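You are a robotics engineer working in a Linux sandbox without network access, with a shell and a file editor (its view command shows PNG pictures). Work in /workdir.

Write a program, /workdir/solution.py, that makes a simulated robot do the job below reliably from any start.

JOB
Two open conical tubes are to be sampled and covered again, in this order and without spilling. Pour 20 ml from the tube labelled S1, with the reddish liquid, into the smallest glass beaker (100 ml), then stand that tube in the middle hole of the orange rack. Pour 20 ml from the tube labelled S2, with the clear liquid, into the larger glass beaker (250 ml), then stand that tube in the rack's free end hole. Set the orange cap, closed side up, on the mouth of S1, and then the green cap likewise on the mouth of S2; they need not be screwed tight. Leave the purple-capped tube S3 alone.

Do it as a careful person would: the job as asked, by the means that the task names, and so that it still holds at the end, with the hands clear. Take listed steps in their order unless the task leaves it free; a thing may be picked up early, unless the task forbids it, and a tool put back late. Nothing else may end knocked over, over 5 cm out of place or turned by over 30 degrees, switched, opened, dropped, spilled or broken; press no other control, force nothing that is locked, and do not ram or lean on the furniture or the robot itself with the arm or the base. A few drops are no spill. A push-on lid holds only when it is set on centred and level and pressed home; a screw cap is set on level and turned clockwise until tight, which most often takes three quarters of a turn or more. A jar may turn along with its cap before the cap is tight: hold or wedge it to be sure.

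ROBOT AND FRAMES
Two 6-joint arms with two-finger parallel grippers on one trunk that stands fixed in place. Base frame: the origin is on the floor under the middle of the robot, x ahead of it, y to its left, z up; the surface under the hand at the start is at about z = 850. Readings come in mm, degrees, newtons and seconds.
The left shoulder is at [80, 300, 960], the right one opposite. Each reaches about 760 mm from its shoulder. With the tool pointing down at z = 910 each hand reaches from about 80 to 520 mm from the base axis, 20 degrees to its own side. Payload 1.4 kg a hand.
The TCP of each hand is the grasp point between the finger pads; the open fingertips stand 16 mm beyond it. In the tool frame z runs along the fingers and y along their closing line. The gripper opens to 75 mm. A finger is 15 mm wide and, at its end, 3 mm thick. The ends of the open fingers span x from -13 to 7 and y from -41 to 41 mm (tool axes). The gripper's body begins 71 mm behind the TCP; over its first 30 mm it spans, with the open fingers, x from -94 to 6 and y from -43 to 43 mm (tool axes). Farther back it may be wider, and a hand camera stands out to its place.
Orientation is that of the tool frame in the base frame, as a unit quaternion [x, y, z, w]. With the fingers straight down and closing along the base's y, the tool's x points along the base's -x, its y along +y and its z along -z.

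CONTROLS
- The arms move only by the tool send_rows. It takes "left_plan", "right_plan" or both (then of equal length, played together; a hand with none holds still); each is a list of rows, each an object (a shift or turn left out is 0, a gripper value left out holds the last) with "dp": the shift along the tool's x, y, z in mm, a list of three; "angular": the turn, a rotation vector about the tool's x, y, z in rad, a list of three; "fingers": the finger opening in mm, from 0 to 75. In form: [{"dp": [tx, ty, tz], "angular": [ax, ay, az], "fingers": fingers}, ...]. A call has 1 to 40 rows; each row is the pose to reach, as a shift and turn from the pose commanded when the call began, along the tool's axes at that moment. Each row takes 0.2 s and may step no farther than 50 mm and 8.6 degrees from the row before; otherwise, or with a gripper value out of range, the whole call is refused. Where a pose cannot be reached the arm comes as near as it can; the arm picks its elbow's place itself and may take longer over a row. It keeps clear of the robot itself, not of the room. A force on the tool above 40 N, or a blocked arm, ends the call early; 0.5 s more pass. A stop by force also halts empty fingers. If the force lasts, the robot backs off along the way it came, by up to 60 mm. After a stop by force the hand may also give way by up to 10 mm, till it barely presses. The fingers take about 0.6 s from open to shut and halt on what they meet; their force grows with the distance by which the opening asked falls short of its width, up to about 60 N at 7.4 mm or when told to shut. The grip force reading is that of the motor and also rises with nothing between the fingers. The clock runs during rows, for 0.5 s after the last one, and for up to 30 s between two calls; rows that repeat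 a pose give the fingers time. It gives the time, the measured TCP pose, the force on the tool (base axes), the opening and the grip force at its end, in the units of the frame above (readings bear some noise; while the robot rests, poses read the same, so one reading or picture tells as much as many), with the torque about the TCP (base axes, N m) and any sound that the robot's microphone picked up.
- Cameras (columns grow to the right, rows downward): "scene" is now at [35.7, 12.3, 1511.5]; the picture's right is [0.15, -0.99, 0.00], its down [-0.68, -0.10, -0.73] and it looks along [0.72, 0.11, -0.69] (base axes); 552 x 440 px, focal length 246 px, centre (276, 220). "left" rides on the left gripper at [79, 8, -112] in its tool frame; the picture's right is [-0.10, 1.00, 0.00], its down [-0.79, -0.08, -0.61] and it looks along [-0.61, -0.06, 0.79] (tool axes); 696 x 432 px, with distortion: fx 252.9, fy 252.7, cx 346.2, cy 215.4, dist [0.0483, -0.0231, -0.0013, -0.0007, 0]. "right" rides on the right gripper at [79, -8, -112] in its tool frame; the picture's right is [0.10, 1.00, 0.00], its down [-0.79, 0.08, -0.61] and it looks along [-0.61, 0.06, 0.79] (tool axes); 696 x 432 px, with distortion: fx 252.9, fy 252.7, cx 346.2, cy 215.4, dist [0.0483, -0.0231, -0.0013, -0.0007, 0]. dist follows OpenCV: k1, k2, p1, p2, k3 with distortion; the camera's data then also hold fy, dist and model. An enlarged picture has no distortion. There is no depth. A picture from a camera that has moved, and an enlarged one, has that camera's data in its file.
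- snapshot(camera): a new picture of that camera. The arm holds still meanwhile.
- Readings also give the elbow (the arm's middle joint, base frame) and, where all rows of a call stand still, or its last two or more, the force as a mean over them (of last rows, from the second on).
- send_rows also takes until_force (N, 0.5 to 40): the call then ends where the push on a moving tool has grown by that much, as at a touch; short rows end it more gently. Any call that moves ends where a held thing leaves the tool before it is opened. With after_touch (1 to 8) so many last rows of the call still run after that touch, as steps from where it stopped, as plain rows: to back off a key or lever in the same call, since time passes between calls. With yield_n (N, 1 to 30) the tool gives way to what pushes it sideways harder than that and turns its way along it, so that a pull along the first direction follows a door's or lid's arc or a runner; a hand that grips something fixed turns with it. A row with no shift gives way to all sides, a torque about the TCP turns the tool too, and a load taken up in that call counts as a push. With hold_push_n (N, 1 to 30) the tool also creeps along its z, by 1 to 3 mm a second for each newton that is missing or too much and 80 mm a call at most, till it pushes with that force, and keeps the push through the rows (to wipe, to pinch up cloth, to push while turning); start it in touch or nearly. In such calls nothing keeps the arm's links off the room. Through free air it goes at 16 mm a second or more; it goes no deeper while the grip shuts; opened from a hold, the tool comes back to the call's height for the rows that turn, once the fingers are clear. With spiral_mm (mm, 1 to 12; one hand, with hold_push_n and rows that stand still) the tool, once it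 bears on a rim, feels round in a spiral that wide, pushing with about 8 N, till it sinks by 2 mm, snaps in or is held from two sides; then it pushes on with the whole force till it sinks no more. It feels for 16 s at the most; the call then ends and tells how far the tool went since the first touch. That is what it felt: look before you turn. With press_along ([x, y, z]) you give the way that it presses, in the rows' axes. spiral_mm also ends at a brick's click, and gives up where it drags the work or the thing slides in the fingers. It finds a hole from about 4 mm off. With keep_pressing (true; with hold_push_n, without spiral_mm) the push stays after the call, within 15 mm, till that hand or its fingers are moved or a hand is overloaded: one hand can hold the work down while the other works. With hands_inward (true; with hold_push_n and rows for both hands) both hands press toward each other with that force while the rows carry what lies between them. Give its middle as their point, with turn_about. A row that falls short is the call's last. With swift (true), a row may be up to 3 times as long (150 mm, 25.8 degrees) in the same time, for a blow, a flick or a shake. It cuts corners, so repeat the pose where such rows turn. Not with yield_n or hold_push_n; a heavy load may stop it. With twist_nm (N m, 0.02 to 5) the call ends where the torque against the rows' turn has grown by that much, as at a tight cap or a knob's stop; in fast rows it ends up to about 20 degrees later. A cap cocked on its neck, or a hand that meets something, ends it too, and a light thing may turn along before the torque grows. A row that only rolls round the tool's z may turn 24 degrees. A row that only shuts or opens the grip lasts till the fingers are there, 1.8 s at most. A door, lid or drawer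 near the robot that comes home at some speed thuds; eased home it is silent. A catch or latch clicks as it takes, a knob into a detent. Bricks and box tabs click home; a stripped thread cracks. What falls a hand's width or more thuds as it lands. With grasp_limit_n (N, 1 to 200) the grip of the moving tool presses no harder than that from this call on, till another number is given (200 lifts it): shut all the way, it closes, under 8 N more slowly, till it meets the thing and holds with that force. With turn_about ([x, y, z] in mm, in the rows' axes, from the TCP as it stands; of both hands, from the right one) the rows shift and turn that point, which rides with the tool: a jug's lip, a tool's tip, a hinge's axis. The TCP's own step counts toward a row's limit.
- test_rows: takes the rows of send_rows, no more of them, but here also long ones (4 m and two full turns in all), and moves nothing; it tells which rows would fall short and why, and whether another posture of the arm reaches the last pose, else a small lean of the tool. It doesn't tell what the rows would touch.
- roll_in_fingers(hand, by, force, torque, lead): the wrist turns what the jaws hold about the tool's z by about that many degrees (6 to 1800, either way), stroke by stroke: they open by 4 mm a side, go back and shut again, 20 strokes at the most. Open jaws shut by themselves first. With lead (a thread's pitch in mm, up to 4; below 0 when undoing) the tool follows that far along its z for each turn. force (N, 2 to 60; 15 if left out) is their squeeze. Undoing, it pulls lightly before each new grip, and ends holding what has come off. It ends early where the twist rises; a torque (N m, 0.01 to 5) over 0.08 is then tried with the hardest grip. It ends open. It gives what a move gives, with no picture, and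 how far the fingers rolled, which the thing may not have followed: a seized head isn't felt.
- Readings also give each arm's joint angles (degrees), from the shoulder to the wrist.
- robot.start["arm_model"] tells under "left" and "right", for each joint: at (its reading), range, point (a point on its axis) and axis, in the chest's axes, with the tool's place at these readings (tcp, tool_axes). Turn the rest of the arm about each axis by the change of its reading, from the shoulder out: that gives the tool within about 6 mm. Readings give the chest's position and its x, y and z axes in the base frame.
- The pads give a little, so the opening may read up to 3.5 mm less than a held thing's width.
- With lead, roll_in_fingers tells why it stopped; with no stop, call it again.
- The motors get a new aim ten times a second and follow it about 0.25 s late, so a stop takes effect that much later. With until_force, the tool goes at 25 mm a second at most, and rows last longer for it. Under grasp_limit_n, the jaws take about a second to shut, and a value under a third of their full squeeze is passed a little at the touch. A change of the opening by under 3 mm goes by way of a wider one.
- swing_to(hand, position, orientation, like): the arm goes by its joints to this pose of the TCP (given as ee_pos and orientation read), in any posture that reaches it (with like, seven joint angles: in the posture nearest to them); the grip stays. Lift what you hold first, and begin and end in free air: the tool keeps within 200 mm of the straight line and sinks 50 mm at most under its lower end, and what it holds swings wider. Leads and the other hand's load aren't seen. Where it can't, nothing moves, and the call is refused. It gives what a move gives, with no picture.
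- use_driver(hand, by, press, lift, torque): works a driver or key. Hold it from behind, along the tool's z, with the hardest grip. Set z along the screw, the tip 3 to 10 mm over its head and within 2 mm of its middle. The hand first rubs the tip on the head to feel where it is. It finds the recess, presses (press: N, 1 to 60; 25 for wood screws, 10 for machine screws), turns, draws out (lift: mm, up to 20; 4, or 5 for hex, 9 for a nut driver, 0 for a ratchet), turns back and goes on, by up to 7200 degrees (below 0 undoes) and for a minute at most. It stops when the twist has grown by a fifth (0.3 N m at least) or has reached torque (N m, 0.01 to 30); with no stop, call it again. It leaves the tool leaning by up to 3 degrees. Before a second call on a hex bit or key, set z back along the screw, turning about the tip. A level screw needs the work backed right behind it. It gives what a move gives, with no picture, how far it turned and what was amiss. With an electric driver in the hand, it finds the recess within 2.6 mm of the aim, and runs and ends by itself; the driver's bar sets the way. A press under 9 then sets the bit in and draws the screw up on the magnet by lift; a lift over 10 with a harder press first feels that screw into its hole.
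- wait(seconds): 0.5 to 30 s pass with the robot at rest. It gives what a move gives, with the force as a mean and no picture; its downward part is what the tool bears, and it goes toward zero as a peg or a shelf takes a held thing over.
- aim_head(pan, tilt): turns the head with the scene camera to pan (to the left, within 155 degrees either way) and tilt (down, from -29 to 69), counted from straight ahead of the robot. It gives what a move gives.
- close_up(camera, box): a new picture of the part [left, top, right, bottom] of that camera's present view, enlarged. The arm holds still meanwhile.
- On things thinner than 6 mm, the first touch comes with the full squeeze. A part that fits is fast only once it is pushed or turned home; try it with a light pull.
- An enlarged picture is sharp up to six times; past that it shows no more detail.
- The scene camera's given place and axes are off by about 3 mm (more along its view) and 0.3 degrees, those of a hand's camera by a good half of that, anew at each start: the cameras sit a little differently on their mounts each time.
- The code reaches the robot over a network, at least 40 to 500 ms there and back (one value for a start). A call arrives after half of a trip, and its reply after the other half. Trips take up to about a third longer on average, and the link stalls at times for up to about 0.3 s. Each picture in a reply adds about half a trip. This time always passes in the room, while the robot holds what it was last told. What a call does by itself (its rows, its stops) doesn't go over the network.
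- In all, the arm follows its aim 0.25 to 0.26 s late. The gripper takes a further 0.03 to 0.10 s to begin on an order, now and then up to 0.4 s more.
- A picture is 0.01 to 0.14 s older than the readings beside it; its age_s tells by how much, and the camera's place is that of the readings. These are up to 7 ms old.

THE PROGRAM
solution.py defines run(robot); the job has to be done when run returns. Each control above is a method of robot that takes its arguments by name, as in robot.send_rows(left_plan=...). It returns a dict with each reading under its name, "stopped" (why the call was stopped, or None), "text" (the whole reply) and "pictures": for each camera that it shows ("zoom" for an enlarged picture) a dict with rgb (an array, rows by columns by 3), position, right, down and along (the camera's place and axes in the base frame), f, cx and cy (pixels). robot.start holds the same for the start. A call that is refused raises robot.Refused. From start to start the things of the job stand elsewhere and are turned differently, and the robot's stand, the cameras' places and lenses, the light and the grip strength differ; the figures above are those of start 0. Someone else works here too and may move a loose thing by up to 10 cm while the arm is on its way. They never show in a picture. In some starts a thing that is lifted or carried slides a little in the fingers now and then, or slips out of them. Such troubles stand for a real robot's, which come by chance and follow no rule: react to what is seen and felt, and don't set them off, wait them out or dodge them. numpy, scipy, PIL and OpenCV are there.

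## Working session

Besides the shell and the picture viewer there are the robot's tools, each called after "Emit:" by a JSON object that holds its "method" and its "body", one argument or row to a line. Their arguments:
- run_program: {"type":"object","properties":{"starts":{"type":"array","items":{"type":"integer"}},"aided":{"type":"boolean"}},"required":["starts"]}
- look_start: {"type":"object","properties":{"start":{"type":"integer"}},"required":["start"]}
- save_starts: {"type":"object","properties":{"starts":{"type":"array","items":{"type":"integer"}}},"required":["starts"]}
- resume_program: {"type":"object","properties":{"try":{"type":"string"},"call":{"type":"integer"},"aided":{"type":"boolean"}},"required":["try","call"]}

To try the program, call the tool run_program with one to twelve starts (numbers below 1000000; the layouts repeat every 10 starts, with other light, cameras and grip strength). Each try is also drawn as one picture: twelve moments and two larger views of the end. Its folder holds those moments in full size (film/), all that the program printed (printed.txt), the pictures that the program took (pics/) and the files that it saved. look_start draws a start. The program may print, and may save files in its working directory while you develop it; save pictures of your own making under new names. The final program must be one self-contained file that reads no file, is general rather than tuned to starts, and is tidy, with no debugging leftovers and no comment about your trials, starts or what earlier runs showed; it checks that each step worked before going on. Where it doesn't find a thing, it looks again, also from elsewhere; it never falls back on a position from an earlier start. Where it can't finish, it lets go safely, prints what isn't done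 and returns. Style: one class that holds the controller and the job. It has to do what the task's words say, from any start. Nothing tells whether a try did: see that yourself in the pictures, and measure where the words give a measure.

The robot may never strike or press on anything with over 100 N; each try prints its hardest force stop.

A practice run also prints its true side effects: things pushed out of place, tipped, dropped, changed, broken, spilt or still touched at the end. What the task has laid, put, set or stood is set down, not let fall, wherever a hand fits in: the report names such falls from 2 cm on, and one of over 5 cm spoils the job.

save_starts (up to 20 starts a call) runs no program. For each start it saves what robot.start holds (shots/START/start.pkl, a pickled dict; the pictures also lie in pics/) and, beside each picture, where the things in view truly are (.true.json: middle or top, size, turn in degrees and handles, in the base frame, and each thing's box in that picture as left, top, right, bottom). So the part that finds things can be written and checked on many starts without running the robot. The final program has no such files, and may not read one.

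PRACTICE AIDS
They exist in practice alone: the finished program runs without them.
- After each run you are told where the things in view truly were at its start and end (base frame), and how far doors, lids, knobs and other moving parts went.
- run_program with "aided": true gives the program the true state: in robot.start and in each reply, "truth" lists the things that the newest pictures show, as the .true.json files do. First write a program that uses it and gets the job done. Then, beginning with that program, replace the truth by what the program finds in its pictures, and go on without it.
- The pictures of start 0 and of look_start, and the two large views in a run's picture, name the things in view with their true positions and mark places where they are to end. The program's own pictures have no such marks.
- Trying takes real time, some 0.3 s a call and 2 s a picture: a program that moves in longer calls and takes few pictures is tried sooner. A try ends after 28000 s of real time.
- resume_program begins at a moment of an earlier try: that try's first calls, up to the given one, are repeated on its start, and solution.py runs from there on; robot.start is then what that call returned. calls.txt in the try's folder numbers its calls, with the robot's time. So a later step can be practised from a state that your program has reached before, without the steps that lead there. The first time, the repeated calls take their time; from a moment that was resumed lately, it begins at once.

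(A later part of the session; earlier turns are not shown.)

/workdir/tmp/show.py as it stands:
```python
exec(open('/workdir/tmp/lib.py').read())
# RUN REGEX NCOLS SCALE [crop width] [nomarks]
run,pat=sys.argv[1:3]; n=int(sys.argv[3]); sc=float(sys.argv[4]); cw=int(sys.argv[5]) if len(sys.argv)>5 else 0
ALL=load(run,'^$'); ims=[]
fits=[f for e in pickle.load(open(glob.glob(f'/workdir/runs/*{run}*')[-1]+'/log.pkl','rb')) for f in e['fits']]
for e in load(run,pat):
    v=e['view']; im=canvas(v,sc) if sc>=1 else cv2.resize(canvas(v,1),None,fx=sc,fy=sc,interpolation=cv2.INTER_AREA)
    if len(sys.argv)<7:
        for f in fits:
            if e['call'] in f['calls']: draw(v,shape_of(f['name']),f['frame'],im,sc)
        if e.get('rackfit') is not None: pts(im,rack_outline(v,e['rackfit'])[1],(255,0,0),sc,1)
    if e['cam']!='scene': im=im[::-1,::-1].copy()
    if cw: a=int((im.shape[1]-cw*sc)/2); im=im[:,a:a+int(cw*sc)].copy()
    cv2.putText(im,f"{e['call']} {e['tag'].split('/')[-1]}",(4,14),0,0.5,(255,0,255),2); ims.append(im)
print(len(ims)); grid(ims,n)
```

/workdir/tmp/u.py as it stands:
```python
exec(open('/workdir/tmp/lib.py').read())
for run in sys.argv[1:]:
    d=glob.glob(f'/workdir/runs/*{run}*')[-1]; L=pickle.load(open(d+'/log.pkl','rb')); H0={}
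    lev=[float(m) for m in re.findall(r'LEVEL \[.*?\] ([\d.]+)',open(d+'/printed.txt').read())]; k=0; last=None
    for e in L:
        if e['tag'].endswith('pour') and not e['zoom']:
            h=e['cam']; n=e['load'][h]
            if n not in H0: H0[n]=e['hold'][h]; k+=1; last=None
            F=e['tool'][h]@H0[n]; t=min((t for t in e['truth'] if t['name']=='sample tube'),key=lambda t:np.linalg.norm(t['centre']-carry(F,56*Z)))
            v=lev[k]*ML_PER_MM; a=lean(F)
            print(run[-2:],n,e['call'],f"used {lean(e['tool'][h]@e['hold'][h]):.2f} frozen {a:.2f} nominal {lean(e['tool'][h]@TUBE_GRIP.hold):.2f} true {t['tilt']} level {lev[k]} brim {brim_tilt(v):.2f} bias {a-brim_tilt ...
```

Emit:
{"method": "run_program", "body": {
  "starts": [45,46,47,43],
  "aided": true
}}

```text
start 45: the program ran to its end; ended at 597 s after 384 calls; force stops 0; side effects: none; picture: runs/027_start45/film.png
truly, at the start (base frame, mm): sample tube middle [488.0, -225.0, 906.0], turned 49.0 degrees; beaker middle [651.0, -93.0, 886.0], turned 39.0 degrees; tube rack hole 3 top [430.0, 50.0, 854.0], turned -90.0 degrees; sample tube middle [642.0, 151.0, 906.0], turned -173.0 degrees; beaker middle [546.0, 86.0, 898.0], turned 39.0 degrees; tube rack hole 1 top [430.0, 134.0, 854.0], turned -90.0 degrees; tube cap middle [460.0, 230.0, 856.0], turned -90.0 degrees; tube cap middle [480.0, 300.0, 856.0], turned -90.0 degrees; tube rack middle [430.0, 50.0, 877.0], turned -90.0 degrees; sample tube middle [430.0, -34.0, 910.0], turned -90.0 degrees; tube cap middle [430.0, -34.0, 964.0], turned -90.0 degrees; tip drawer middle [575.0, 550.0, 716.0], slid to 0.0 (shut 0.0, open 380.0); pipette stand middle [740.0, 550.0, 959.0], turned -90.0 degrees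; hand pipette middle [740.0, 550.0, 985.0], turned -90.0 degrees
truly, at the end (base frame, mm): sample tube middle [437.0, 52.0, 910.0], turned 63.0 degrees; beaker middle [651.0, -93.0, 886.0], turned 39.0 degrees; tube rack hole 3 top [437.0, 50.0, 854.0], turned -91.0 degrees; sample tube middle [438.0, 135.0, 911.0], turned -141.0 degrees; beaker middle [546.0, 86.0, 898.0], turned 39.0 degrees; tube rack hole 1 top [439.0, 134.0, 854.0], turned -91.0 degrees; tube cap middle [437.0, 52.0, 968.0], turned -56.0 degrees; tube cap middle [438.0, 135.0, 969.0], turned -115.0 degrees; tube cap middle [434.0, -34.0, 964.0], turned -91.0 degrees; tube rack middle [437.0, 50.0, 877.0], turned -91.0 degrees; sample tube middle [434.0, -34.0, 910.0], turned -91.0 degrees; lab cleaner bottle trigger middle [743.0, -295.0, 1030.0], turned to -0.0 degrees (shut 0.0, open 20.0); lab cleaner bottle middle [770.0, -310.0, 962.0], turned -30.0 degrees; pipette plunger middle [740.0, 550.0, 1096.0], slid to -0.0 (shut 0.0, open 14.0); hand pipette middle [740.0, 550.0, 985.0], turned -90.0 degrees
truly, parts that move: tip drawer slides from 0 (shut) to 380 (open) mm: 0 at the start, 0 to 0 on the way, 0 at the end; pipette plunger slides from 0 (shut) to 14 (open) mm: -0 at the start, -0 to -0 on the way, -0 at the end; lab cleaner bottle trigger turns from 0 (shut) to 20 (open) degrees: -0 at the start, -0 to -0 on the way, -0 at the end; dial turns from 0 (shut) to 355 (open) degrees: 0 at the start, 0 to 0 on the way, 0 at the end; balance switch turns from 0 (shut) to 24 (open) degrees: -0 at the start, -0 to -0 on the way, -0 at the end; heater dial turns from 0 (shut) to 140 (open) degrees: 0 at the start, 0 to 0 on the way, 0 at the end; vortex speed dial turns from 0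 (shut) to 120 (open) degrees: 0 at the start, 0 to 0 on the way, 0 at the end; vortex switch turns from 0 (shut) to 24 (open) degrees: -0 at the start, -0 to -0 on the way, -0 at the end
194 slid? False 0.78 [ 0.3 -0.1 -0.1]
332 tipped 82.2 [-7.9  0.7  1.5] 83
337 POUR 82.1 reached 82.2
347 201 HOLD 0.80 [-1.5 -0.1 -0.8 -0.5] swing 0.82
347 LEVEL [201, 203] 37.2 0.78 37.2 37.1
20.9 ml of S2 are in the large beaker.
358   214 S2 0.69 d [-1.6 -0.2 -0.6 -0.3  0.3] lean 0.9 miss [ 0.5 -1.3 17.1]
364   222 S2 0.66 d [ 0.6 -0.3  0.6 -0.1  0.5] lean 0.8 miss [-0.5  0.8  5.2]
367   227 S2 0.66 d [ 0.2  0.4 -0.4  0.2 -0.4] lean 0.7 miss [0.5 0.  2.6]
371 LOWER False 50.9 [-2.3, 1.7, 3.1]
388 235 HOLD 0.80 [-1.8 -0.4 -0.8 -0.1] swing 0.82
388 240 find_rack (171, 0.8) [ 2.  -0.6 -0.  -0.   0.  -0.8]
400   248 S2 0.69 d [-2.2 -0.1 -0.4 -0.3  0.5] lean 1.1 miss [-0.1 -0.8 17.2]
404   254 S2 0.64 d [ 0.9 -0.  -0.4  0.1 -0.4] lean 0.7 miss [0.3 0.7 2.9]
411 LOWER True 0.4 [-0.1, 2.5, 2.9]
441 269 inspect l top 0.94 d [-0.9 -3.  -4.  -1.4 -0.6] err [-7.6  1.3 -3.8] 0
441 INSPECT S2 [-0.9 -3.  -4. ] 1.6
449 281 spot l orange cap 0.81 d [-1.7 -1.6] err [-8.7  2.8 -0.2] 0
454 284 spot l orange cap 0.83 d [ 0.9 -0.1 -0.6] err [-8.5  1.9 -0.8] 0
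455 286 spot l orange cap 0.81 d [ 0.1 -0.1  0.6] err [-8.5  1.8 -0.3] 0
468 292 take left orange cap True 33.8 13.6
476   297 orange 0.68 d [-0.8 -0.1 -0.2  0.2  0.6] lean 9.3 top 0.93 [0.2 0.1] miss [-3.6 -0.  22.1]
484   307 orange 0.69 d [ 0.   0.1  0.1 -0.8 -0.1] lean 10.3 top 0.90 [0.2 0.1] miss [-2.1  1.3  7.1]
492   314 orange 0.69 d [ 0.3 -0.1 -0.4  0.8  3.3] lean 3.0 top 0.73 [-0.9 -0.5] miss [ 0.  -1.  -2.8]
492 CAP True
507 323 find_rack (155, 0.73) [ 3.   0.5 -0.  -0.  -0.   0.5]
522 327 inspect l orange cap 0.86 d [-1.5 -1.3  1.1  2.5  1. ] err [-8.6  1.7  0.7] 3
522 INSPECT S1 [-1.5 -1.3  1.1] 2.7
529 339 spot l green cap 0.72 d [-3.2  1.5] err [-9.9  3.3 -0.2] 0
533 342 spot l green cap 0.80 d [ 1.  -0.8 -0.9] err [-8.8  2.5 -1.1] 0
535 344 spot l green cap 0.78 d [ 0.1 -0.7  0.2] err [-8.7  1.8 -0.9] 0
547 349 take left green cap True 34.5 14.3
555   354 green  0.54 d [-0.3 -0.1  1.4 -1.3  0.4] lean 9.8 top 0.91 [-2.2 -1.2] miss [-1.7  2.4 23.8]
559   360 green  0.56 d [-1.3 -0.1  0.4  0.3  0.2] lean 9.8 top 0.89 [-1.9 -0.6] miss [-2.4  0.9  6.9]
567   367 green  0.51 d [ 0.5  0.1 -0.3  0.1  1.3] lean 1.0 top 0.84 [-2.6 -0.3] miss [-0.5 -0.2 -3.3]
567 CAP True
582 376 find_rack (153, 0.72) [ 2.3  0.2 -0.  -0.   0.  -1.2]
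597 380 inspect l green cap 0.72 d [-3.1  1.6  0.4 -0.2  0.2] err [-8.   2.1 -0.1] 0
597 INSPECT S2 [-3.1  1.6  0.4] 0.3
Both tubes are sampled, in the rack and covered.
597 calls 384

start 46: the program ran to its end; ended at 465 s after 299 calls; force stops 0; side effects: none; picture: runs/027_start46/film.png
truly, at the start (base frame, mm): sample tube middle [483.0, -123.0, 906.0], turned -26.0 degrees; beaker middle [631.0, -116.0, 886.0], turned -65.0 degrees; tube rack hole 3 top [430.0, 50.0, 854.0], turned -90.0 degrees; sample tube middle [530.0, 113.0, 906.0], turned 170.0 degrees; beaker middle [658.0, 185.0, 898.0], turned 34.0 degrees; tube rack hole 1 top [430.0, 134.0, 854.0], turned -90.0 degrees; tube cap middle [460.0, 230.0, 856.0], turned -90.0 degrees; tube cap middle [480.0, 300.0, 856.0], turned -90.0 degrees; tube rack middle [430.0, 50.0, 877.0], turned -90.0 degrees; sample tube middle [430.0, -34.0, 910.0], turned -90.0 degrees; tube cap middle [430.0, -34.0, 964.0], turned -90.0 degrees; tip drawer middle [575.0, 550.0, 716.0], slid to 0.0 (shut 0.0, open 380.0); sponge middle [750.0, -190.0, 866.0]; lab cleaner bottle trigger middle [743.0, -295.0, 1030.0], turned to -0.0 degrees (shut 0.0, open 20.0); lab cleaner bottle middle [770.0, -310.0, 962.0], turned -30.0 degrees; pipette stand middle [740.0, 550.0, 959.0], turned -90.0 degrees
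truly, at the end (base frame, mm): sample tube middle [431.0, 51.0, 910.0], turned -23.0 degrees; beaker middle [631.0, -116.0, 886.0], turned -65.0 degrees; tube rack hole 3 top [430.0, 50.0, 854.0], turned -90.0 degrees; sample tube middle [531.0, 110.0, 906.0], turned -177.0 degrees; beaker middle [658.0, 185.0, 898.0], turned 34.0 degrees; tube rack hole 1 top [430.0, 134.0, 854.0], turned -90.0 degrees; tube cap middle [460.0, 230.0, 856.0], turned -90.0 degrees; tube cap middle [480.0, 300.0, 856.0], turned -90.0 degrees; tube cap middle [430.0, -34.0, 964.0], turned -90.0 degrees; sample tube middle [430.0, -34.0, 910.0], turned -90.0 degrees; tube rack middle [430.0, 50.0, 877.0], turned -90.0 degrees; lab cleaner bottle trigger middle [743.0, -295.0, 1030.0], turned to -0.0 degrees (shut 0.0, open 20.0); pipette plunger middle [740.0, 550.0, 1096.0], slid to -0.0 (shut 0.0, open 14.0); hand pipette middle [740.0, 550.0, 985.0], turned -90.0 degrees; lab cleaner bottle middle [770.0, -310.0, 962.0], turned -30.0 degrees
truly, parts that move: tip drawer slides from 0 (shut) to 380 (open) mm: 0 at the start, 0 to 0 on the way, 0 at the end; lab cleaner bottle trigger turns from 0 (shut) to 20 (open) degrees: -0 at the start, -0 to -0 on the way, -0 at the end; dial turns from 0 (shut) to 355 (open) degrees: 0 at the start, 0 to 0 on the way, 0 at the end; pipette plunger slides from 0 (shut) to 14 (open) mm: -0 at the start, -0 to -0 on the way, -0 at the end; heater switch turns from 0 (shut) to 24 (open) degrees: -0 at the start, -0 to -0 on the way, -0 at the end; vortex switch turns from 0 (shut) to 24 (open) degrees: -0 at the start, -0 to -0 on the way, -0 at the end; vortex speed dial turns from 0 (shut) to 120 (open) degrees: 0 at the start, 0 to 0 on the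 way, 0 at the end
, 83] 43.6 0.42 43.6 43.6
145 88 spot r small beaker 0.34 d [-0.1 -0. ] err [-15.    1.3  -0.8] 0
145 89 slid? False 0.83 [0.1 0.1 0.1]
156 tipped 84.2 [-10.4  -1.2  -1.7] 86
162 POUR 84.3 reached 84.2
170 96 HOLD 0.85 [ 2.6  0.7 -2.3 -0.9] swing 0.77
170 LEVEL [96, 98] 27.2 0.40 27.4 26.5
21.4 ml of S1 are in the small beaker.
182   109 S1 0.61 d [-1.8 -0.   1.4  0.6  0.1] lean 1.1 miss [-2.   0.8 18.5]
191   119 S1 0.57 d [ 0.2  0.8 -0.6  0.2  0.9] lean 1.0 miss [0.7 0.1 3.5]
195 LOWER False 52.5 [-3.9, -5.0, 0.7]
213 127 HOLD 0.84 [ 2.2  1.1 -2.4  0.3] swing 0.76
225   140 S1 0.64 d [  0.2  -0.3 -17.   -0.4  -3.1] lean 2.8 miss [-0.7  0.3 -0.2]
236   153 S1 0.51 d [-1.2  1.   0.3  0.5  2.2] lean 2.2 miss [-1.8 -0.7  4.4]
246   165 S1 0.52 d [ 0.7 -1.   0.5 -0.5 -0.5] lean 1.8 miss [ 1.4 -1.   3.3]
258   179 S1 0.60 d [-0.7  0.1 17.5  0.4  0.8] lean 1.5 miss [ 0.5  1.9 21.4]
264   188 S1 0.61 d [ 0.6  0.  -0.5 -0.8 -0.3] lean 3.8 miss [1.  0.8 4.3]
272 LOWER True 1.9 [-0.6, 0.9, 2.2]
302 203 inspect l top 0.97 d [  1.8  -0.5 -11.4  -0.9  -2. ] err [ -8.4  -2.8 -11.1] 0
302 INSPECT S1 [  1.8  -0.5 -11.4] 2.2
309 215 spot l S2 0.72 d [-0.8  0.7] err [-9.5 -1.3  0.5] 0
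315 218 spot l S2 0.65 d [-0.8 -0.9  0.6] err [-10.7  -1.5   1.1] 0
328 224 take left S2 True 26.8 31.2
328 LEVEL [212, 215] 75.4 0.62 75.7 75.1
337 226 HOLD 0.72 [-0.9 -0.4 -0.4 -1.6] swing 0.81
339 pour plan 13 [647.  181.7 983.5] -11 48
350 239 spot l large beaker 0.44 d [-1.2  2.8] err [-12.2  -0.6  -0.2] 0
350 240 slid? False 0.73 [-1.1 -6.5  0.2]
361 tipped 78.3 [-12.   -1.2   3. ] 76
366 POUR 78.6 reached 78.3
375 247 HOLD 0.73 [  9.8  -0.4  -1.2 -10. ] swing 0.77
375 LEVEL [247, 249] 65.0 0.35 65.3 64.6
378 pour plan -6 [647.  181.7 983.5] -19 72
389 260 spot l large beaker 0.57 d [-1.1  3.4] err [-12.    0.1  -0.2] 0
389 261 slid? False 0.64 [ 0.3 -0.3 -0.1]
399 tipped 78.4 [-12.   -1.    1.5] 79
405 POUR 78.6 reached 78.4
414 268 HOLD 0.73 [ 9.7 -0.4 -1.2 -9.9] swing 0.79
414 LEVEL [268, 270] 50.7 0.55 50.8 50.6
422 275 spot l large beaker 0.47 d [ 0.  -0.2] err [-12.   -0.1  -0.2] 0
422 276 slid? True 0.66 [ 2.3 -2.  -0. ]
436 279 HOLD 0.73 [ 11.4  -0.4  -7.1 -10.5] swing 0.79
439 pour plan -107 [647.2 181.7 965.5] -11 48
439 TROUBLE there is no room to pour into the large beaker
Stopped: there is no room to pour into the large beaker. Not done: pour 20 ml from S2 into the large beaker; stand S2 in the free end hole; set the orange cap on S1; set the green cap on S2.
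465 calls 299

start 47: the program ran to its end; ended at 603 s after 358 calls; force stops 0; side effects: none; picture: runs/027_start47/film.png
truly, at the start (base frame, mm): sample tube middle [531.0, -212.0, 906.0], turned 173.0 degrees; beaker middle [589.0, -108.0, 886.0], turned -177.0 degrees; tube rack hole 3 top [430.0, 0.0, 854.0], turned -90.0 degrees; sample tube middle [541.0, 204.0, 906.0], turned -24.0 degrees; beaker middle [651.0, 91.0, 898.0], turned -77.0 degrees; tube rack hole 1 top [430.0, 84.0, 854.0], turned -90.0 degrees; tube cap middle [460.0, 180.0, 856.0], turned -90.0 degrees; tube cap middle [480.0, 250.0, 856.0], turned -90.0 degrees; sample tube middle [430.0, -84.0, 910.0], turned -90.0 degrees; tube cap middle [430.0, -84.0, 964.0], turned -90.0 degrees; tube rack middle [430.0, 0.0, 877.0], turned -90.0 degrees; tip drawer middle [575.0, 500.0, 716.0], slid to 0.0 (shut 0.0, open 380.0); sponge middle [750.0, -240.0, 866.0]; lab cleaner bottle trigger middle [743.0, -345.0, 1030.0], turned to -0.0 degrees (shut 0.0, open 20.0); lab cleaner bottle middle [770.0, -360.0, 962.0], turned -30.0 degrees; pipette stand middle [740.0, 500.0, 959.0], turned -90.0 degrees
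truly, at the end (base frame, mm): sample tube middle [432.0, 1.0, 910.0], turned -171.0 degrees; beaker middle [589.0, -108.0, 886.0], turned -177.0 degrees; tube rack hole 3 top [434.0, 0.0, 854.0], turned -90.0 degrees; sample tube middle [433.0, 85.0, 910.0], turned -36.0 degrees; beaker middle [651.0, 91.0, 898.0], turned -77.0 degrees; tube rack hole 1 top [434.0, 84.0, 854.0], turned -90.0 degrees; tube cap middle [432.0, 1.0, 968.0], turned -63.0 degrees; tube cap middle [433.0, 85.0, 968.0], turned -113.0 degrees; tube cap middle [433.0, -84.0, 964.0], turned -90.0 degrees; sample tube middle [433.0, -84.0, 910.0], turned -90.0 degrees; tube rack middle [434.0, 0.0, 877.0], turned -90.0 degrees; lab cleaner bottle trigger middle [743.0, -345.0, 1030.0], turned to -0.0 degrees (shut 0.0, open 20.0); pipette plunger middle [740.0, 500.0, 1096.0], slid to -0.0 (shut 0.0, open 14.0); hand pipette middle [740.0, 500.0, 985.0], turned -90.0 degrees; tip drawer middle [575.0, 500.0, 716.0], slid to 0.0 (shut 0.0, open 380.0)
truly, parts that move: tip drawer slides from 0 (shut) to 380 (open) mm: 0 at the start, 0 to 0 on the way, 0 at the end; lab cleaner bottle trigger turns from 0 (shut) to 20 (open) degrees: -0 at the start, -0 to -0 on the way, -0 at the end; dial turns from 0 (shut) to 355 (open) degrees: 0 at the start, 0 to 0 on the way, 0 at the end; pipette plunger slides from 0 (shut) to 14 (open) mm: -0 at the start, -0 to -0 on the way, -0 at the end; vortex speed dial turns from 0 (shut) to 120 (open) degrees: 0 at the start, 0 to 0 on the way, 0 at the end; vortex switch turns from 0 (shut) to 24 (open) degrees: -0 at the start, -0 to -0 on the way, -0 at the end; heater switch turns from 0 (shut) to 24 (open) degrees: -0 at the start, -0 to -0 on the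 way, -0 at the end; tube drawer slides from 0 (shut) to 380 (open) mm: 0 at the start, 0 to 0 on the way, 0 at the end
tipped 78.4 [ 3.  -0.7  1.4] 79
326 POUR 78.6 reached 78.4
336 182 HOLD 0.80 [ 1.3 -0.5 -0.2 -1.2] swing 0.80
336 LEVEL [182, 184] 52.7 0.73 52.8 52.6
344 189 spot l large beaker 0.60 d [0.  0.2] err [ 1.6 -0.3 -0.2] 0
344 190 slid? False 0.81 [ 0.3 -0.1 -0.1]
355 tipped 81.7 [3.4 0.  1.1] 83
361 POUR 82.0 reached 81.7
370 197 HOLD 0.81 [ 1.1 -0.5 -0.3 -1.3] swing 0.81
370 LEVEL [197, 199] 37.8 0.78 37.9 37.8
20.6 ml of S2 are in the large beaker.
383   210 S2 0.70 d [-0.9 -0.2 -0.6 -0.3  0.3] lean 0.8 miss [ 1.6 -0.1 19. ]
391   219 S2 0.70 d [-0.2 -0.1  1.2 -0.2  1.2] lean 1.7 miss [-0.9  0.9  5.1]
394   224 S2 0.71 d [ 0.5  0.3 -0.5  0.2 -0.7] lean 1.0 miss [1.  0.2 3.1]
397   229 S2 0.71 d [-0.3 -0.1  0.1  0.1  0.4] lean 1.5 miss [-0.7 -0.3  3.7]
405 LOWER True 0.9 [-1.9, -0.4, 1.4]
437 244 inspect l top 0.97 d [-0.1 -0.1 -7.9  0.  -1.8] err [ 5.7 -2.  -7.6] 0
437 INSPECT S2 [-0.1 -0.1 -7.9] 1.8
446 256 spot l orange cap 0.76 d [-2.9 -2.6] err [ 1.8  0.  -0.2] 0
450 259 spot l orange cap 0.82 d [ 1.6 -1.5 -1.1] err [ 1.  -2.  -1.3] 0
452 261 spot l orange cap 0.81 d [ 0.5 -0.4  0.5] err [ 0.9 -2.7 -0.8] 0
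465 266 take left orange cap True 34.2 14.5
472   271 orange 0.64 d [ 0.4 -0.6  2.5  0.1  0.1] lean 9.4 top 0.95 [-0.6  0.5] miss [-2.4  0.8 25.4]
480   279 orange 0.68 d [-0.1  0.1  0.3 -0.8 -0.1] lean 10.2 top 0.92 [-1.  -0.2] miss [-2.5  1.5  6.6]
489   286 orange 0.65 d [-0.2 -0.2 -0.1  0.9  2. ] lean 2.2 top 0.85 [-3.4  0.7] miss [-0.1 -1.  -2.9]
489 CAP True
505 295 find_rack (149, 0.71) [ 3.6  0.1  0.  -0.   0.   0.6]
520 299 inspect l orange cap 0.85 d [-4.   1.6  0.4 -0.  -0.3] err [ 4.  -2.1  1.1] 0
520 INSPECT S1 [-4.   1.6  0.4] 0.3
528 311 spot l green cap 0.69 d [-5.9  1.1] err [-0.4  0.3 -0.2] 0
533 314 spot l green cap 0.78 d [ 0.6 -1.5 -1.5] err [-0.  -1.2 -1.7] 0
535 316 spot l green cap 0.73 d [ 0.1 -1.4  0.4] err [-0.1 -2.6 -1.2] 0
547 321 take left green cap True 34.3 13.1
555   326 green  0.55 d [-0.7 -0.6  1.4 -0.3  0.8] lean 9.4 top 0.92 [-2.8 -0.1] miss [-0.1  2.4 24.5]
562   334 green  0.56 d [-0.3 -0.1  0.2 -0.1 -0.3] lean 9.8 top 0.88 [-2.8 -0.1] miss [-2.   1.4  6.6]
571   341 green  0.53 d [-0.3  0.2 -0.  -0.   1.3] lean 0.6 top 0.82 [-2.8  0.7] miss [-1.3 -0.1 -3.1]
571 CAP True
587 350 find_rack (149, 0.71) [ 1.2  0.1  0.  -0.   0.  -0.7]
603 354 inspect l green cap 0.72 d [-3.   1.6  0.5 -0.1  0.2] err [ 3.7 -1.9  1.1] 0
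603 INSPECT S2 [-3.   1.6  0.5] 0.2
Both tubes are sampled, in the rack and covered.
603 calls 358

start 43: the program ran to its end; ended at 714 s after 405 calls; force stops 0; side effects: none; picture: runs/027_start43/film.png
truly, at the start (base frame, mm): sample tube middle [509.0, -277.0, 906.0], turned 148.0 degrees; beaker middle [666.0, -135.0, 886.0], turned 155.0 degrees; tube rack hole 3 top [430.0, -50.0, 854.0], turned -90.0 degrees; sample tube middle [594.0, 124.0, 906.0], turned 96.0 degrees; beaker middle [563.0, 28.0, 898.0], turned 140.0 degrees; tube rack hole 1 top [430.0, 34.0, 854.0], turned -90.0 degrees; tube cap middle [460.0, 130.0, 856.0], turned -90.0 degrees; tube cap middle [480.0, 200.0, 856.0], turned -90.0 degrees; sample tube middle [430.0, -134.0, 910.0], turned -90.0 degrees; tube cap middle [430.0, -134.0, 964.0], turned -90.0 degrees; tube rack middle [430.0, -50.0, 877.0], turned -90.0 degrees; tip drawer middle [575.0, 450.0, 716.0], slid to 0.0 (shut 0.0, open 380.0); pipette stand middle [740.0, 450.0, 959.0], turned -90.0 degrees; hand pipette middle [740.0, 450.0, 985.0], turned -90.0 degrees; tube drawer middle [571.0, 450.0, 539.0], slid to 0.0 (shut 0.0, open 380.0); pipette plunger middle [740.0, 450.0, 1096.0], slid to -0.0 (shut 0.0, open 14.0)
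truly, at the end (base frame, mm): sample tube middle [433.0, -50.0, 910.0], turned 161.0 degrees; beaker middle [666.0, -135.0, 886.0], turned 155.0 degrees; tube rack hole 3 top [434.0, -51.0, 854.0], turned -91.0 degrees; sample tube middle [435.0, 32.0, 910.0], turned 115.0 degrees; beaker middle [563.0, 28.0, 898.0], turned 140.0 degrees; tube rack hole 1 top [436.0, 33.0, 854.0], turned -91.0 degrees; tube cap middle [433.0, -50.0, 968.0], turned -69.0 degrees; tube cap middle [435.0, 32.0, 968.0], turned -112.0 degrees; tube cap middle [432.0, -135.0, 964.0], turned -91.0 degrees; sample tube middle [432.0, -135.0, 910.0], turned -91.0 degrees; tube rack middle [434.0, -51.0, 877.0], turned -91.0 degrees; lab cleaner bottle trigger middle [743.0, -395.0, 1030.0], turned to -0.0 degrees (shut 0.0, open 20.0); pipette plunger middle [740.0, 450.0, 1096.0], slid to -0.0 (shut 0.0, open 14.0); hand pipette middle [740.0, 450.0, 985.0], turned -90.0 degrees; tip drawer middle [575.0, 450.0, 716.0], slid to 0.0 (shut 0.0, open 380.0); pipette stand middle [740.0, 450.0, 959.0], turned -90.0 degrees
truly, parts that move: tip drawer slides from 0 (shut) to 380 (open) mm: 0 at the start, 0 to 0 on the way, 0 at the end; tube drawer slides from 0 (shut) to 380 (open) mm: 0 at the start, 0 to 0 on the way, 0 at the end; pipette plunger slides from 0 (shut) to 14 (open) mm: -0 at the start, -0 to -0 on the way, -0 at the end; lab cleaner bottle trigger turns from 0 (shut) to 20 (open) degrees: -0 at the start, -0 to -0 on the way, -0 at the end; dial turns from 0 (shut) to 355 (open) degrees: 0 at the start, 0 to 0 on the way, 0 at the end; heater switch turns from 0 (shut) to 24 (open) degrees: -0 at the start, -0 to -0 on the way, -0 at the end; heater dial turns from 0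 (shut) to 140 (open) degrees: 0 at the start, 0 to 0 on the way, 0 at the end; vortex switch turns from 0 (shut) to 24 (open) degrees: -0 at the start, -0 to -0 on the way, -0 at the end
d [0.7 0.4] err [-2.7 -6.  -0.2] 0
378 199 slid? False 0.83 [ 0.3 -0.1 -0.1]
390 tipped 82.1 [ 0.2 -5.4  0.2] 83
396 POUR 82.1 reached 82.1
406 206 HOLD 0.78 [-3.7 -0.9 -5.7 -1.3] swing 0.73
406 LEVEL [206, 208] 37.5 0.72 37.7 37.3
21.1 ml of S2 are in the large beaker.
419   219 S2 0.68 d [-0.4 -0.1  0.1  0.1  0.1] lean 0.3 miss [ 2.5 -0.7 23.1]
430   229 S2 0.66 d [0.  0.2 0.1 0.1 0.3] lean 0.4 miss [0.  0.1 4.1]
439 LOWER True -0.3 [-1.5, 0.8, 1.3]
473 244 inspect l top 0.96 d [ 1.2  0.4 -7.3  1.  -1.3] err [ 2.8 -3.1 -7. ] 0
473 INSPECT S2 [ 1.2  0.4 -7.3] 1.6
482 256 spot l orange cap 0.55 d [-7.2 -3.3] err [-2.5  0.8 -0.2] 0
499 266 spot l orange cap 0.58 d [-6.5 -3.1] err [-2.   0.3 -0.2] 0
504 269 spot l orange cap 0.83 d [-2.9 -5.4 -2.4] err [-2.8 -3.9 -2.6] 0
506 271 spot l orange cap 0.81 d [-0.2 -0.  -0.1] err [-2.8 -3.7 -2.7] 0
526 281 take left orange cap True 34.2 10.4
534   286 orange 0.64 d [-0.7 -1.1 -4.   0.2  1.7] lean 8.5 top 0.92 [-0.6  1. ] miss [-2.9 -1.1 21.2]
550   301 orange 0.70 d [ 1.  -0.1 -0.2 -1.2 -0.4] lean 10.6 top 0.88 [-0.9  0.6] miss [-1.1  3.7  6.3]
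555   307 orange 0.71 d [-0.3 -0.1  0.2 -0.3  0.2] lean 10.6 top 0.88 [-0.9  0.7] miss [-2.3  2.1  6.6]
566   314 orange 0.70 d [-0.7  0.  -0.2  0.8  4.3] lean 3.7 top 0.73 [-0.7  0.6] miss [ 0.3 -1.2 -2.6]
566 CAP True
584 323 find_rack (149, 0.7) [ 2.   0.6 -0.   0.  -0.   0.2]
600 327 inspect l orange cap 0.86 d [-3.3  2.   0.4  0.1 -0.2] err [ 0.1 -4.   1. ] 0
600 INSPECT S1 [-3.3  2.   0.4] 0.2
610 339 spot l green cap 0.46 d [-9.4  2.3] err [-5.  -0.3 -0.2] 0
622 348 spot l green cap 0.48 d [-9.2  0.5] err [-5.3 -2.1 -0.2] 0
627 351 spot l green cap 0.72 d [-7.1 -0.9 -3.6] err [-3.5 -3.9 -3.8] 0
629 353 spot l green cap 0.75 d [ 0.4 -1.5  0.6] err [-3.5 -5.5 -3.2] 0
642 358 take left green cap True 34.0 14.0
650   363 green  0.57 d [-1.2 -1.1  1.4 -0.   0.9] lean 9.2 top 0.93 [-2.  -1.2] miss [ 0.3  2.4 24.4]
660   372 green  0.58 d [-0.5  0.   0.4  0.1  0.1] lean 9.8 top 0.90 [-1.8 -1.1] miss [-1.7  2.5  7. ]
669   381 green  0.59 d [ 0.2  0.1 -0.1  0.4  0. ] lean 10.0 top 0.89 [-1.8 -1.2] miss [-2.3  1.8  7.2]
680   388 green  0.55 d [-0.3  0.1 -0.1  0.   1.5] lean 0.9 top 0.85 [-1.9 -0.4] miss [-1.1  0.  -3.1]
680 CAP True
697 397 find_rack (144, 0.68) [ 1.8 -1.5 -0.   0.  -0.  -0.9]
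714 401 inspect l green cap 0.69 d [-2.6  0.   0.7  0.1  0.3] err [ 1.4 -3.6  1.3] 0
714 INSPECT S2 [-2.6  0.   0.7] 0.3
Both tubes are sampled, in the rack and covered.
714 calls 405
```

```bash
cd /workdir; grep -h -E "ml of|LOWER|take .* S" runs/027_start4{5,6,7,3}/printed.txt | cut -c1-60 | paste - - - | cut -c1-170; python3 tmp/u.py 027_start45 027_start46 027_start47 027_start43 | cut -c1-112; python3 tmp/show.py 027_start46 '^(226|230|239|240|244|247|251|276|279|283) ' 4 0.55 560
```

```text
91 58 take right S1 True 26.6 33.3	22.5 ml of S1 are in the small beaker.	206 LOWER True 1.1 [0.1, 0.4, 2.0]
263 163 take left S2 True 27.6 30.4	20.9 ml of S2 are in the large beaker.	371 LOWER False 50.9 [-2.3, 1.7, 3.1]
411 LOWER True 0.4 [-0.1, 2.5, 2.9]	90 58 take right S1 True 27.9 32.4	21.4 ml of S1 are in the small beaker.
195 LOWER False 52.5 [-3.9, -5.0, 0.7]	272 LOWER True 1.9 [-0.6, 0.9, 2.2]	328 224 take left S2 True 26.8 31.2
94 56 take right S1 True 27.5 33.3	20.8 ml of S1 are in the small beaker.	225 LOWER True 3.9 [-0.6, 0.0, 1.3]
285 159 take left S2 True 27.6 31.5	20.6 ml of S2 are in the large beaker.	405 LOWER True 0.9 [-1.9, -0.4, 1.4]
103 57 take right S1 True 26.8 31.6	21.2 ml of S1 are in the small beaker.	234 LOWER True 2.1 [0.5, 0.1, 2.4]
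313 167 take left S2 True 26.9 31.2	21.1 ml of S2 are in the large beaker.	439 LOWER True -0.3 [-1.5, 0.8, 1.3]
45 S1 78 used 80.52 frozen 80.52 nominal 80.55 true 80 level 47.4 brim 80.43 bias 0.09 true-brim -0.4 [ 0.  -0.1
45 S1 93 used 85.16 frozen 85.47 nominal 85.50 true 85 level 25.2 brim 86.27 bias -0.80 true-brim -1.3 [ 0.  -0.
45 S2 183 used 78.15 frozen 78.15 nominal 78.01 true 78 level 54.0 brim 78.69 bias -0.54 true-brim -0.7 [0.  0.2
45 S2 198 used 82.22 frozen 82.39 nominal 82.25 true 83 level 37.2 brim 83.11 bias -0.72 true-brim -0.1 [0.  0.2
46 S1 78 used 80.65 frozen 80.65 nominal 81.01 true 82 level 43.6 brim 81.43 bias -0.77 true-brim 0.6 [-0.  -0.6
46 S1 93 used 84.25 frozen 84.29 nominal 84.64 true 86 level 27.2 brim 85.74 bias -1.45 true-brim 0.3 [-0.  -0.6
46 S2 244 used 78.35 frozen 78.35 nominal 79.41 true 76 level 65.0 brim 75.79 bias 2.55 true-brim 0.2 [-0.  -1.6
46 S2 265 used 78.42 frozen 81.17 nominal 81.70 true 79 level 50.7 brim 79.56 bias 1.61 true-brim -0.6 [-0.  -1.
47 S1 86 used 80.80 frozen 80.80 nominal 81.07 true 80 level 49.2 brim 79.95 bias 0.85 true-brim 0.0 [ 0.  -0.4 
47 S1 101 used 85.74 frozen 86.07 nominal 86.34 true 85 level 28.1 brim 85.50 bias 0.57 true-brim -0.5 [ 0.  -0.
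47 S2 179 used 78.35 frozen 78.35 nominal 78.86 true 79 level 52.7 brim 79.03 bias -0.68 true-brim -0.0 [-0.  -0
47 S2 194 used 81.66 frozen 81.82 nominal 82.32 true 83 level 37.8 brim 82.95 bias -1.13 true-brim 0.0 [-0.  -0.
43 S1 77 used 80.68 frozen 80.68 nominal 80.90 true 78 level 41.5 brim 81.98 bias -1.30 true-brim -4.0 [-0.  -0.
43 S1 98 used 84.82 frozen 88.85 nominal 89.07 true 85 level 27.5 brim 85.66 bias 3.18 true-brim -0.7 [-0.  -0.4
43 S2 188 used 78.20 frozen 78.20 nominal 77.94 true 78 level 54.4 brim 78.58 bias -0.38 true-brim -0.6 [-0.   0
43 S2 203 used 82.11 frozen 83.19 nominal 82.93 true 83 level 37.5 brim 83.03 bias 0.16 true-brim -0.0 [-0.   0.
10
```

View /workdir/tmp/m.png

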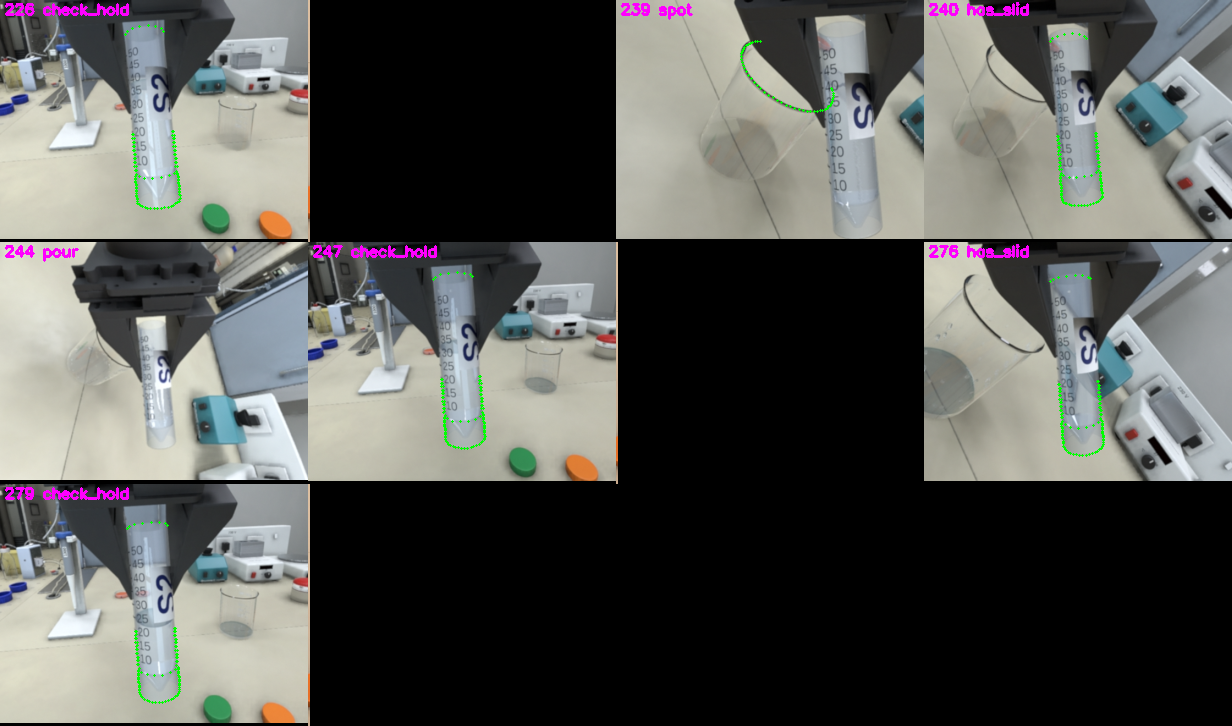

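```bash
cd /workdir && for s in 43 45 47; do echo == $s; grep -E "HOLD|slid|POUR|plan|LEVEL" runs/027_start$s/printed.txt | awk '{printf "%s | ", $0} /HOLD/{print ""}' | sed -E 's/LEVEL \[[0-9, ]+\] ([0-9.]+) [0-9. ]+/L \1 /g; s/swing [0-9.]+//; s/reached [0-9.]+//' | cut -c1-190; done
```

```text
== 43
103 L 66.3 | 112 59 HOLD 0.81 [ 1.4 -0.1 -0.4 -0.4]  | 
115 pour plan 15 [ 666.6 -140.3  958.5] 15 -56 | 128 73 slid? False 0.77 [ -0.4 -10.3   0.6] | 147 POUR 81.0  | 157 80 HOLD 0.83 [ 9.5  0.7 -0.6 -7.6]  | 
157 L 41.5 | 161 pour plan 10 [ 666.6 -140.3  958.5] 15 -56 | 174 94 slid? False 0.81 [-0.2 -5.1  0.1] | 192 POUR 85.1  | 203 101 HOLD 0.84 [12.1  0.7 -0.4 -9.6]  | 
203 L 27.5 | 313 L 76.0 | 322 169 HOLD 0.76 [-5.2 -0.3 -5.7  0.4]  | 
326 pour plan 12 [564.5  22.9 983.5] -29 48 | 341 184 slid? False 0.81 [-0.1  0.  -0.5] | 358 POUR 78.4  | 369 191 HOLD 0.77 [-4.  -0.8 -5.6 -1.2]  | 
369 L 54.4 | 378 199 slid? False 0.83 [ 0.3 -0.1 -0.1] | 396 POUR 82.1  | 406 206 HOLD 0.78 [-3.7 -0.9 -5.7 -1.3]  | 
406 L 37.5 | 
== 45
91 L 66.3 | 98 60 HOLD 0.83 [ 2.6  0.2 -0.3 -0.1]  | 
101 pour plan 15 [642.4 -91.6 948.5] 20 48 | 112 74 slid? False 0.73 [ 0.4  1.6 -0.4] | 129 POUR 81.0  | 138 81 HOLD 0.83 [ 2.8  0.3 -0.3 -0.5]  | 
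138 L 47.4 | 146 89 slid? False 0.54 [12.1  2.  -0.3] | 163 POUR 85.2  | 171 96 HOLD 0.84 [ 3.   0.4 -0.5 -0.5]  | 
171 L 25.2 | 263 L 75.4 | 273 165 HOLD 0.78 [-2.2  0.3 -0.7  0.2]  | 
276 pour plan 15 [538.7  87.2 983.5] -24 48 | 286 179 slid? False 0.77 [ 0.  -0.5 -0.1] | 303 POUR 78.6  | 312 186 HOLD 0.78 [-1.8  0.  -0.8 -0.1]  | 
312 L 54.0 | 321 194 slid? False 0.78 [ 0.3 -0.1 -0.1] | 337 POUR 82.1  | 347 201 HOLD 0.80 [-1.5 -0.1 -0.8 -0.5]  | 
347 L 37.2 | 388 235 HOLD 0.80 [-1.8 -0.4 -0.8 -0.1]  | 
== 47
94 L 66.1 | 102 58 HOLD 0.85 [ 2.3  0.8  3.2 -0.4]  | 
105 pour plan 16 [ 594.6 -110.4  948.5] 20 48 | 125 pour plan 16 [ 594.6 -110.4  948.5] 20 48 | 137 82 slid? False 0.70 [ 0.5 -6.5 -0.5] | 154 POUR 81.0  | 164 89 HOLD 0.86 [ 2.4  1.   3.2 -
164 L 49.2 | 172 97 slid? False 0.87 [ 0.  -0.1 -0.2] | 191 POUR 86.0  | 200 104 HOLD 0.87 [ 2.6  1.   3.2 -0.9]  | 
200 L 28.1 | 285 L 75.4 | 294 161 HOLD 0.80 [ 0.8 -0.3 -0.2 -0.9]  | 
297 pour plan 15 [656.5  89.6 983.5] -19 56 | 309 175 slid? False 0.81 [ 0.2 -0.3 -0.2] | 326 POUR 78.6  | 336 182 HOLD 0.80 [ 1.3 -0.5 -0.2 -1.2]  | 
336 L 52.7 | 344 190 slid? False 0.81 [ 0.3 -0.1 -0.1] | 361 POUR 82.0  | 370 197 HOLD 0.81 [ 1.1 -0.5 -0.3 -1.3]  | 
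370 L 37.8 | 
```

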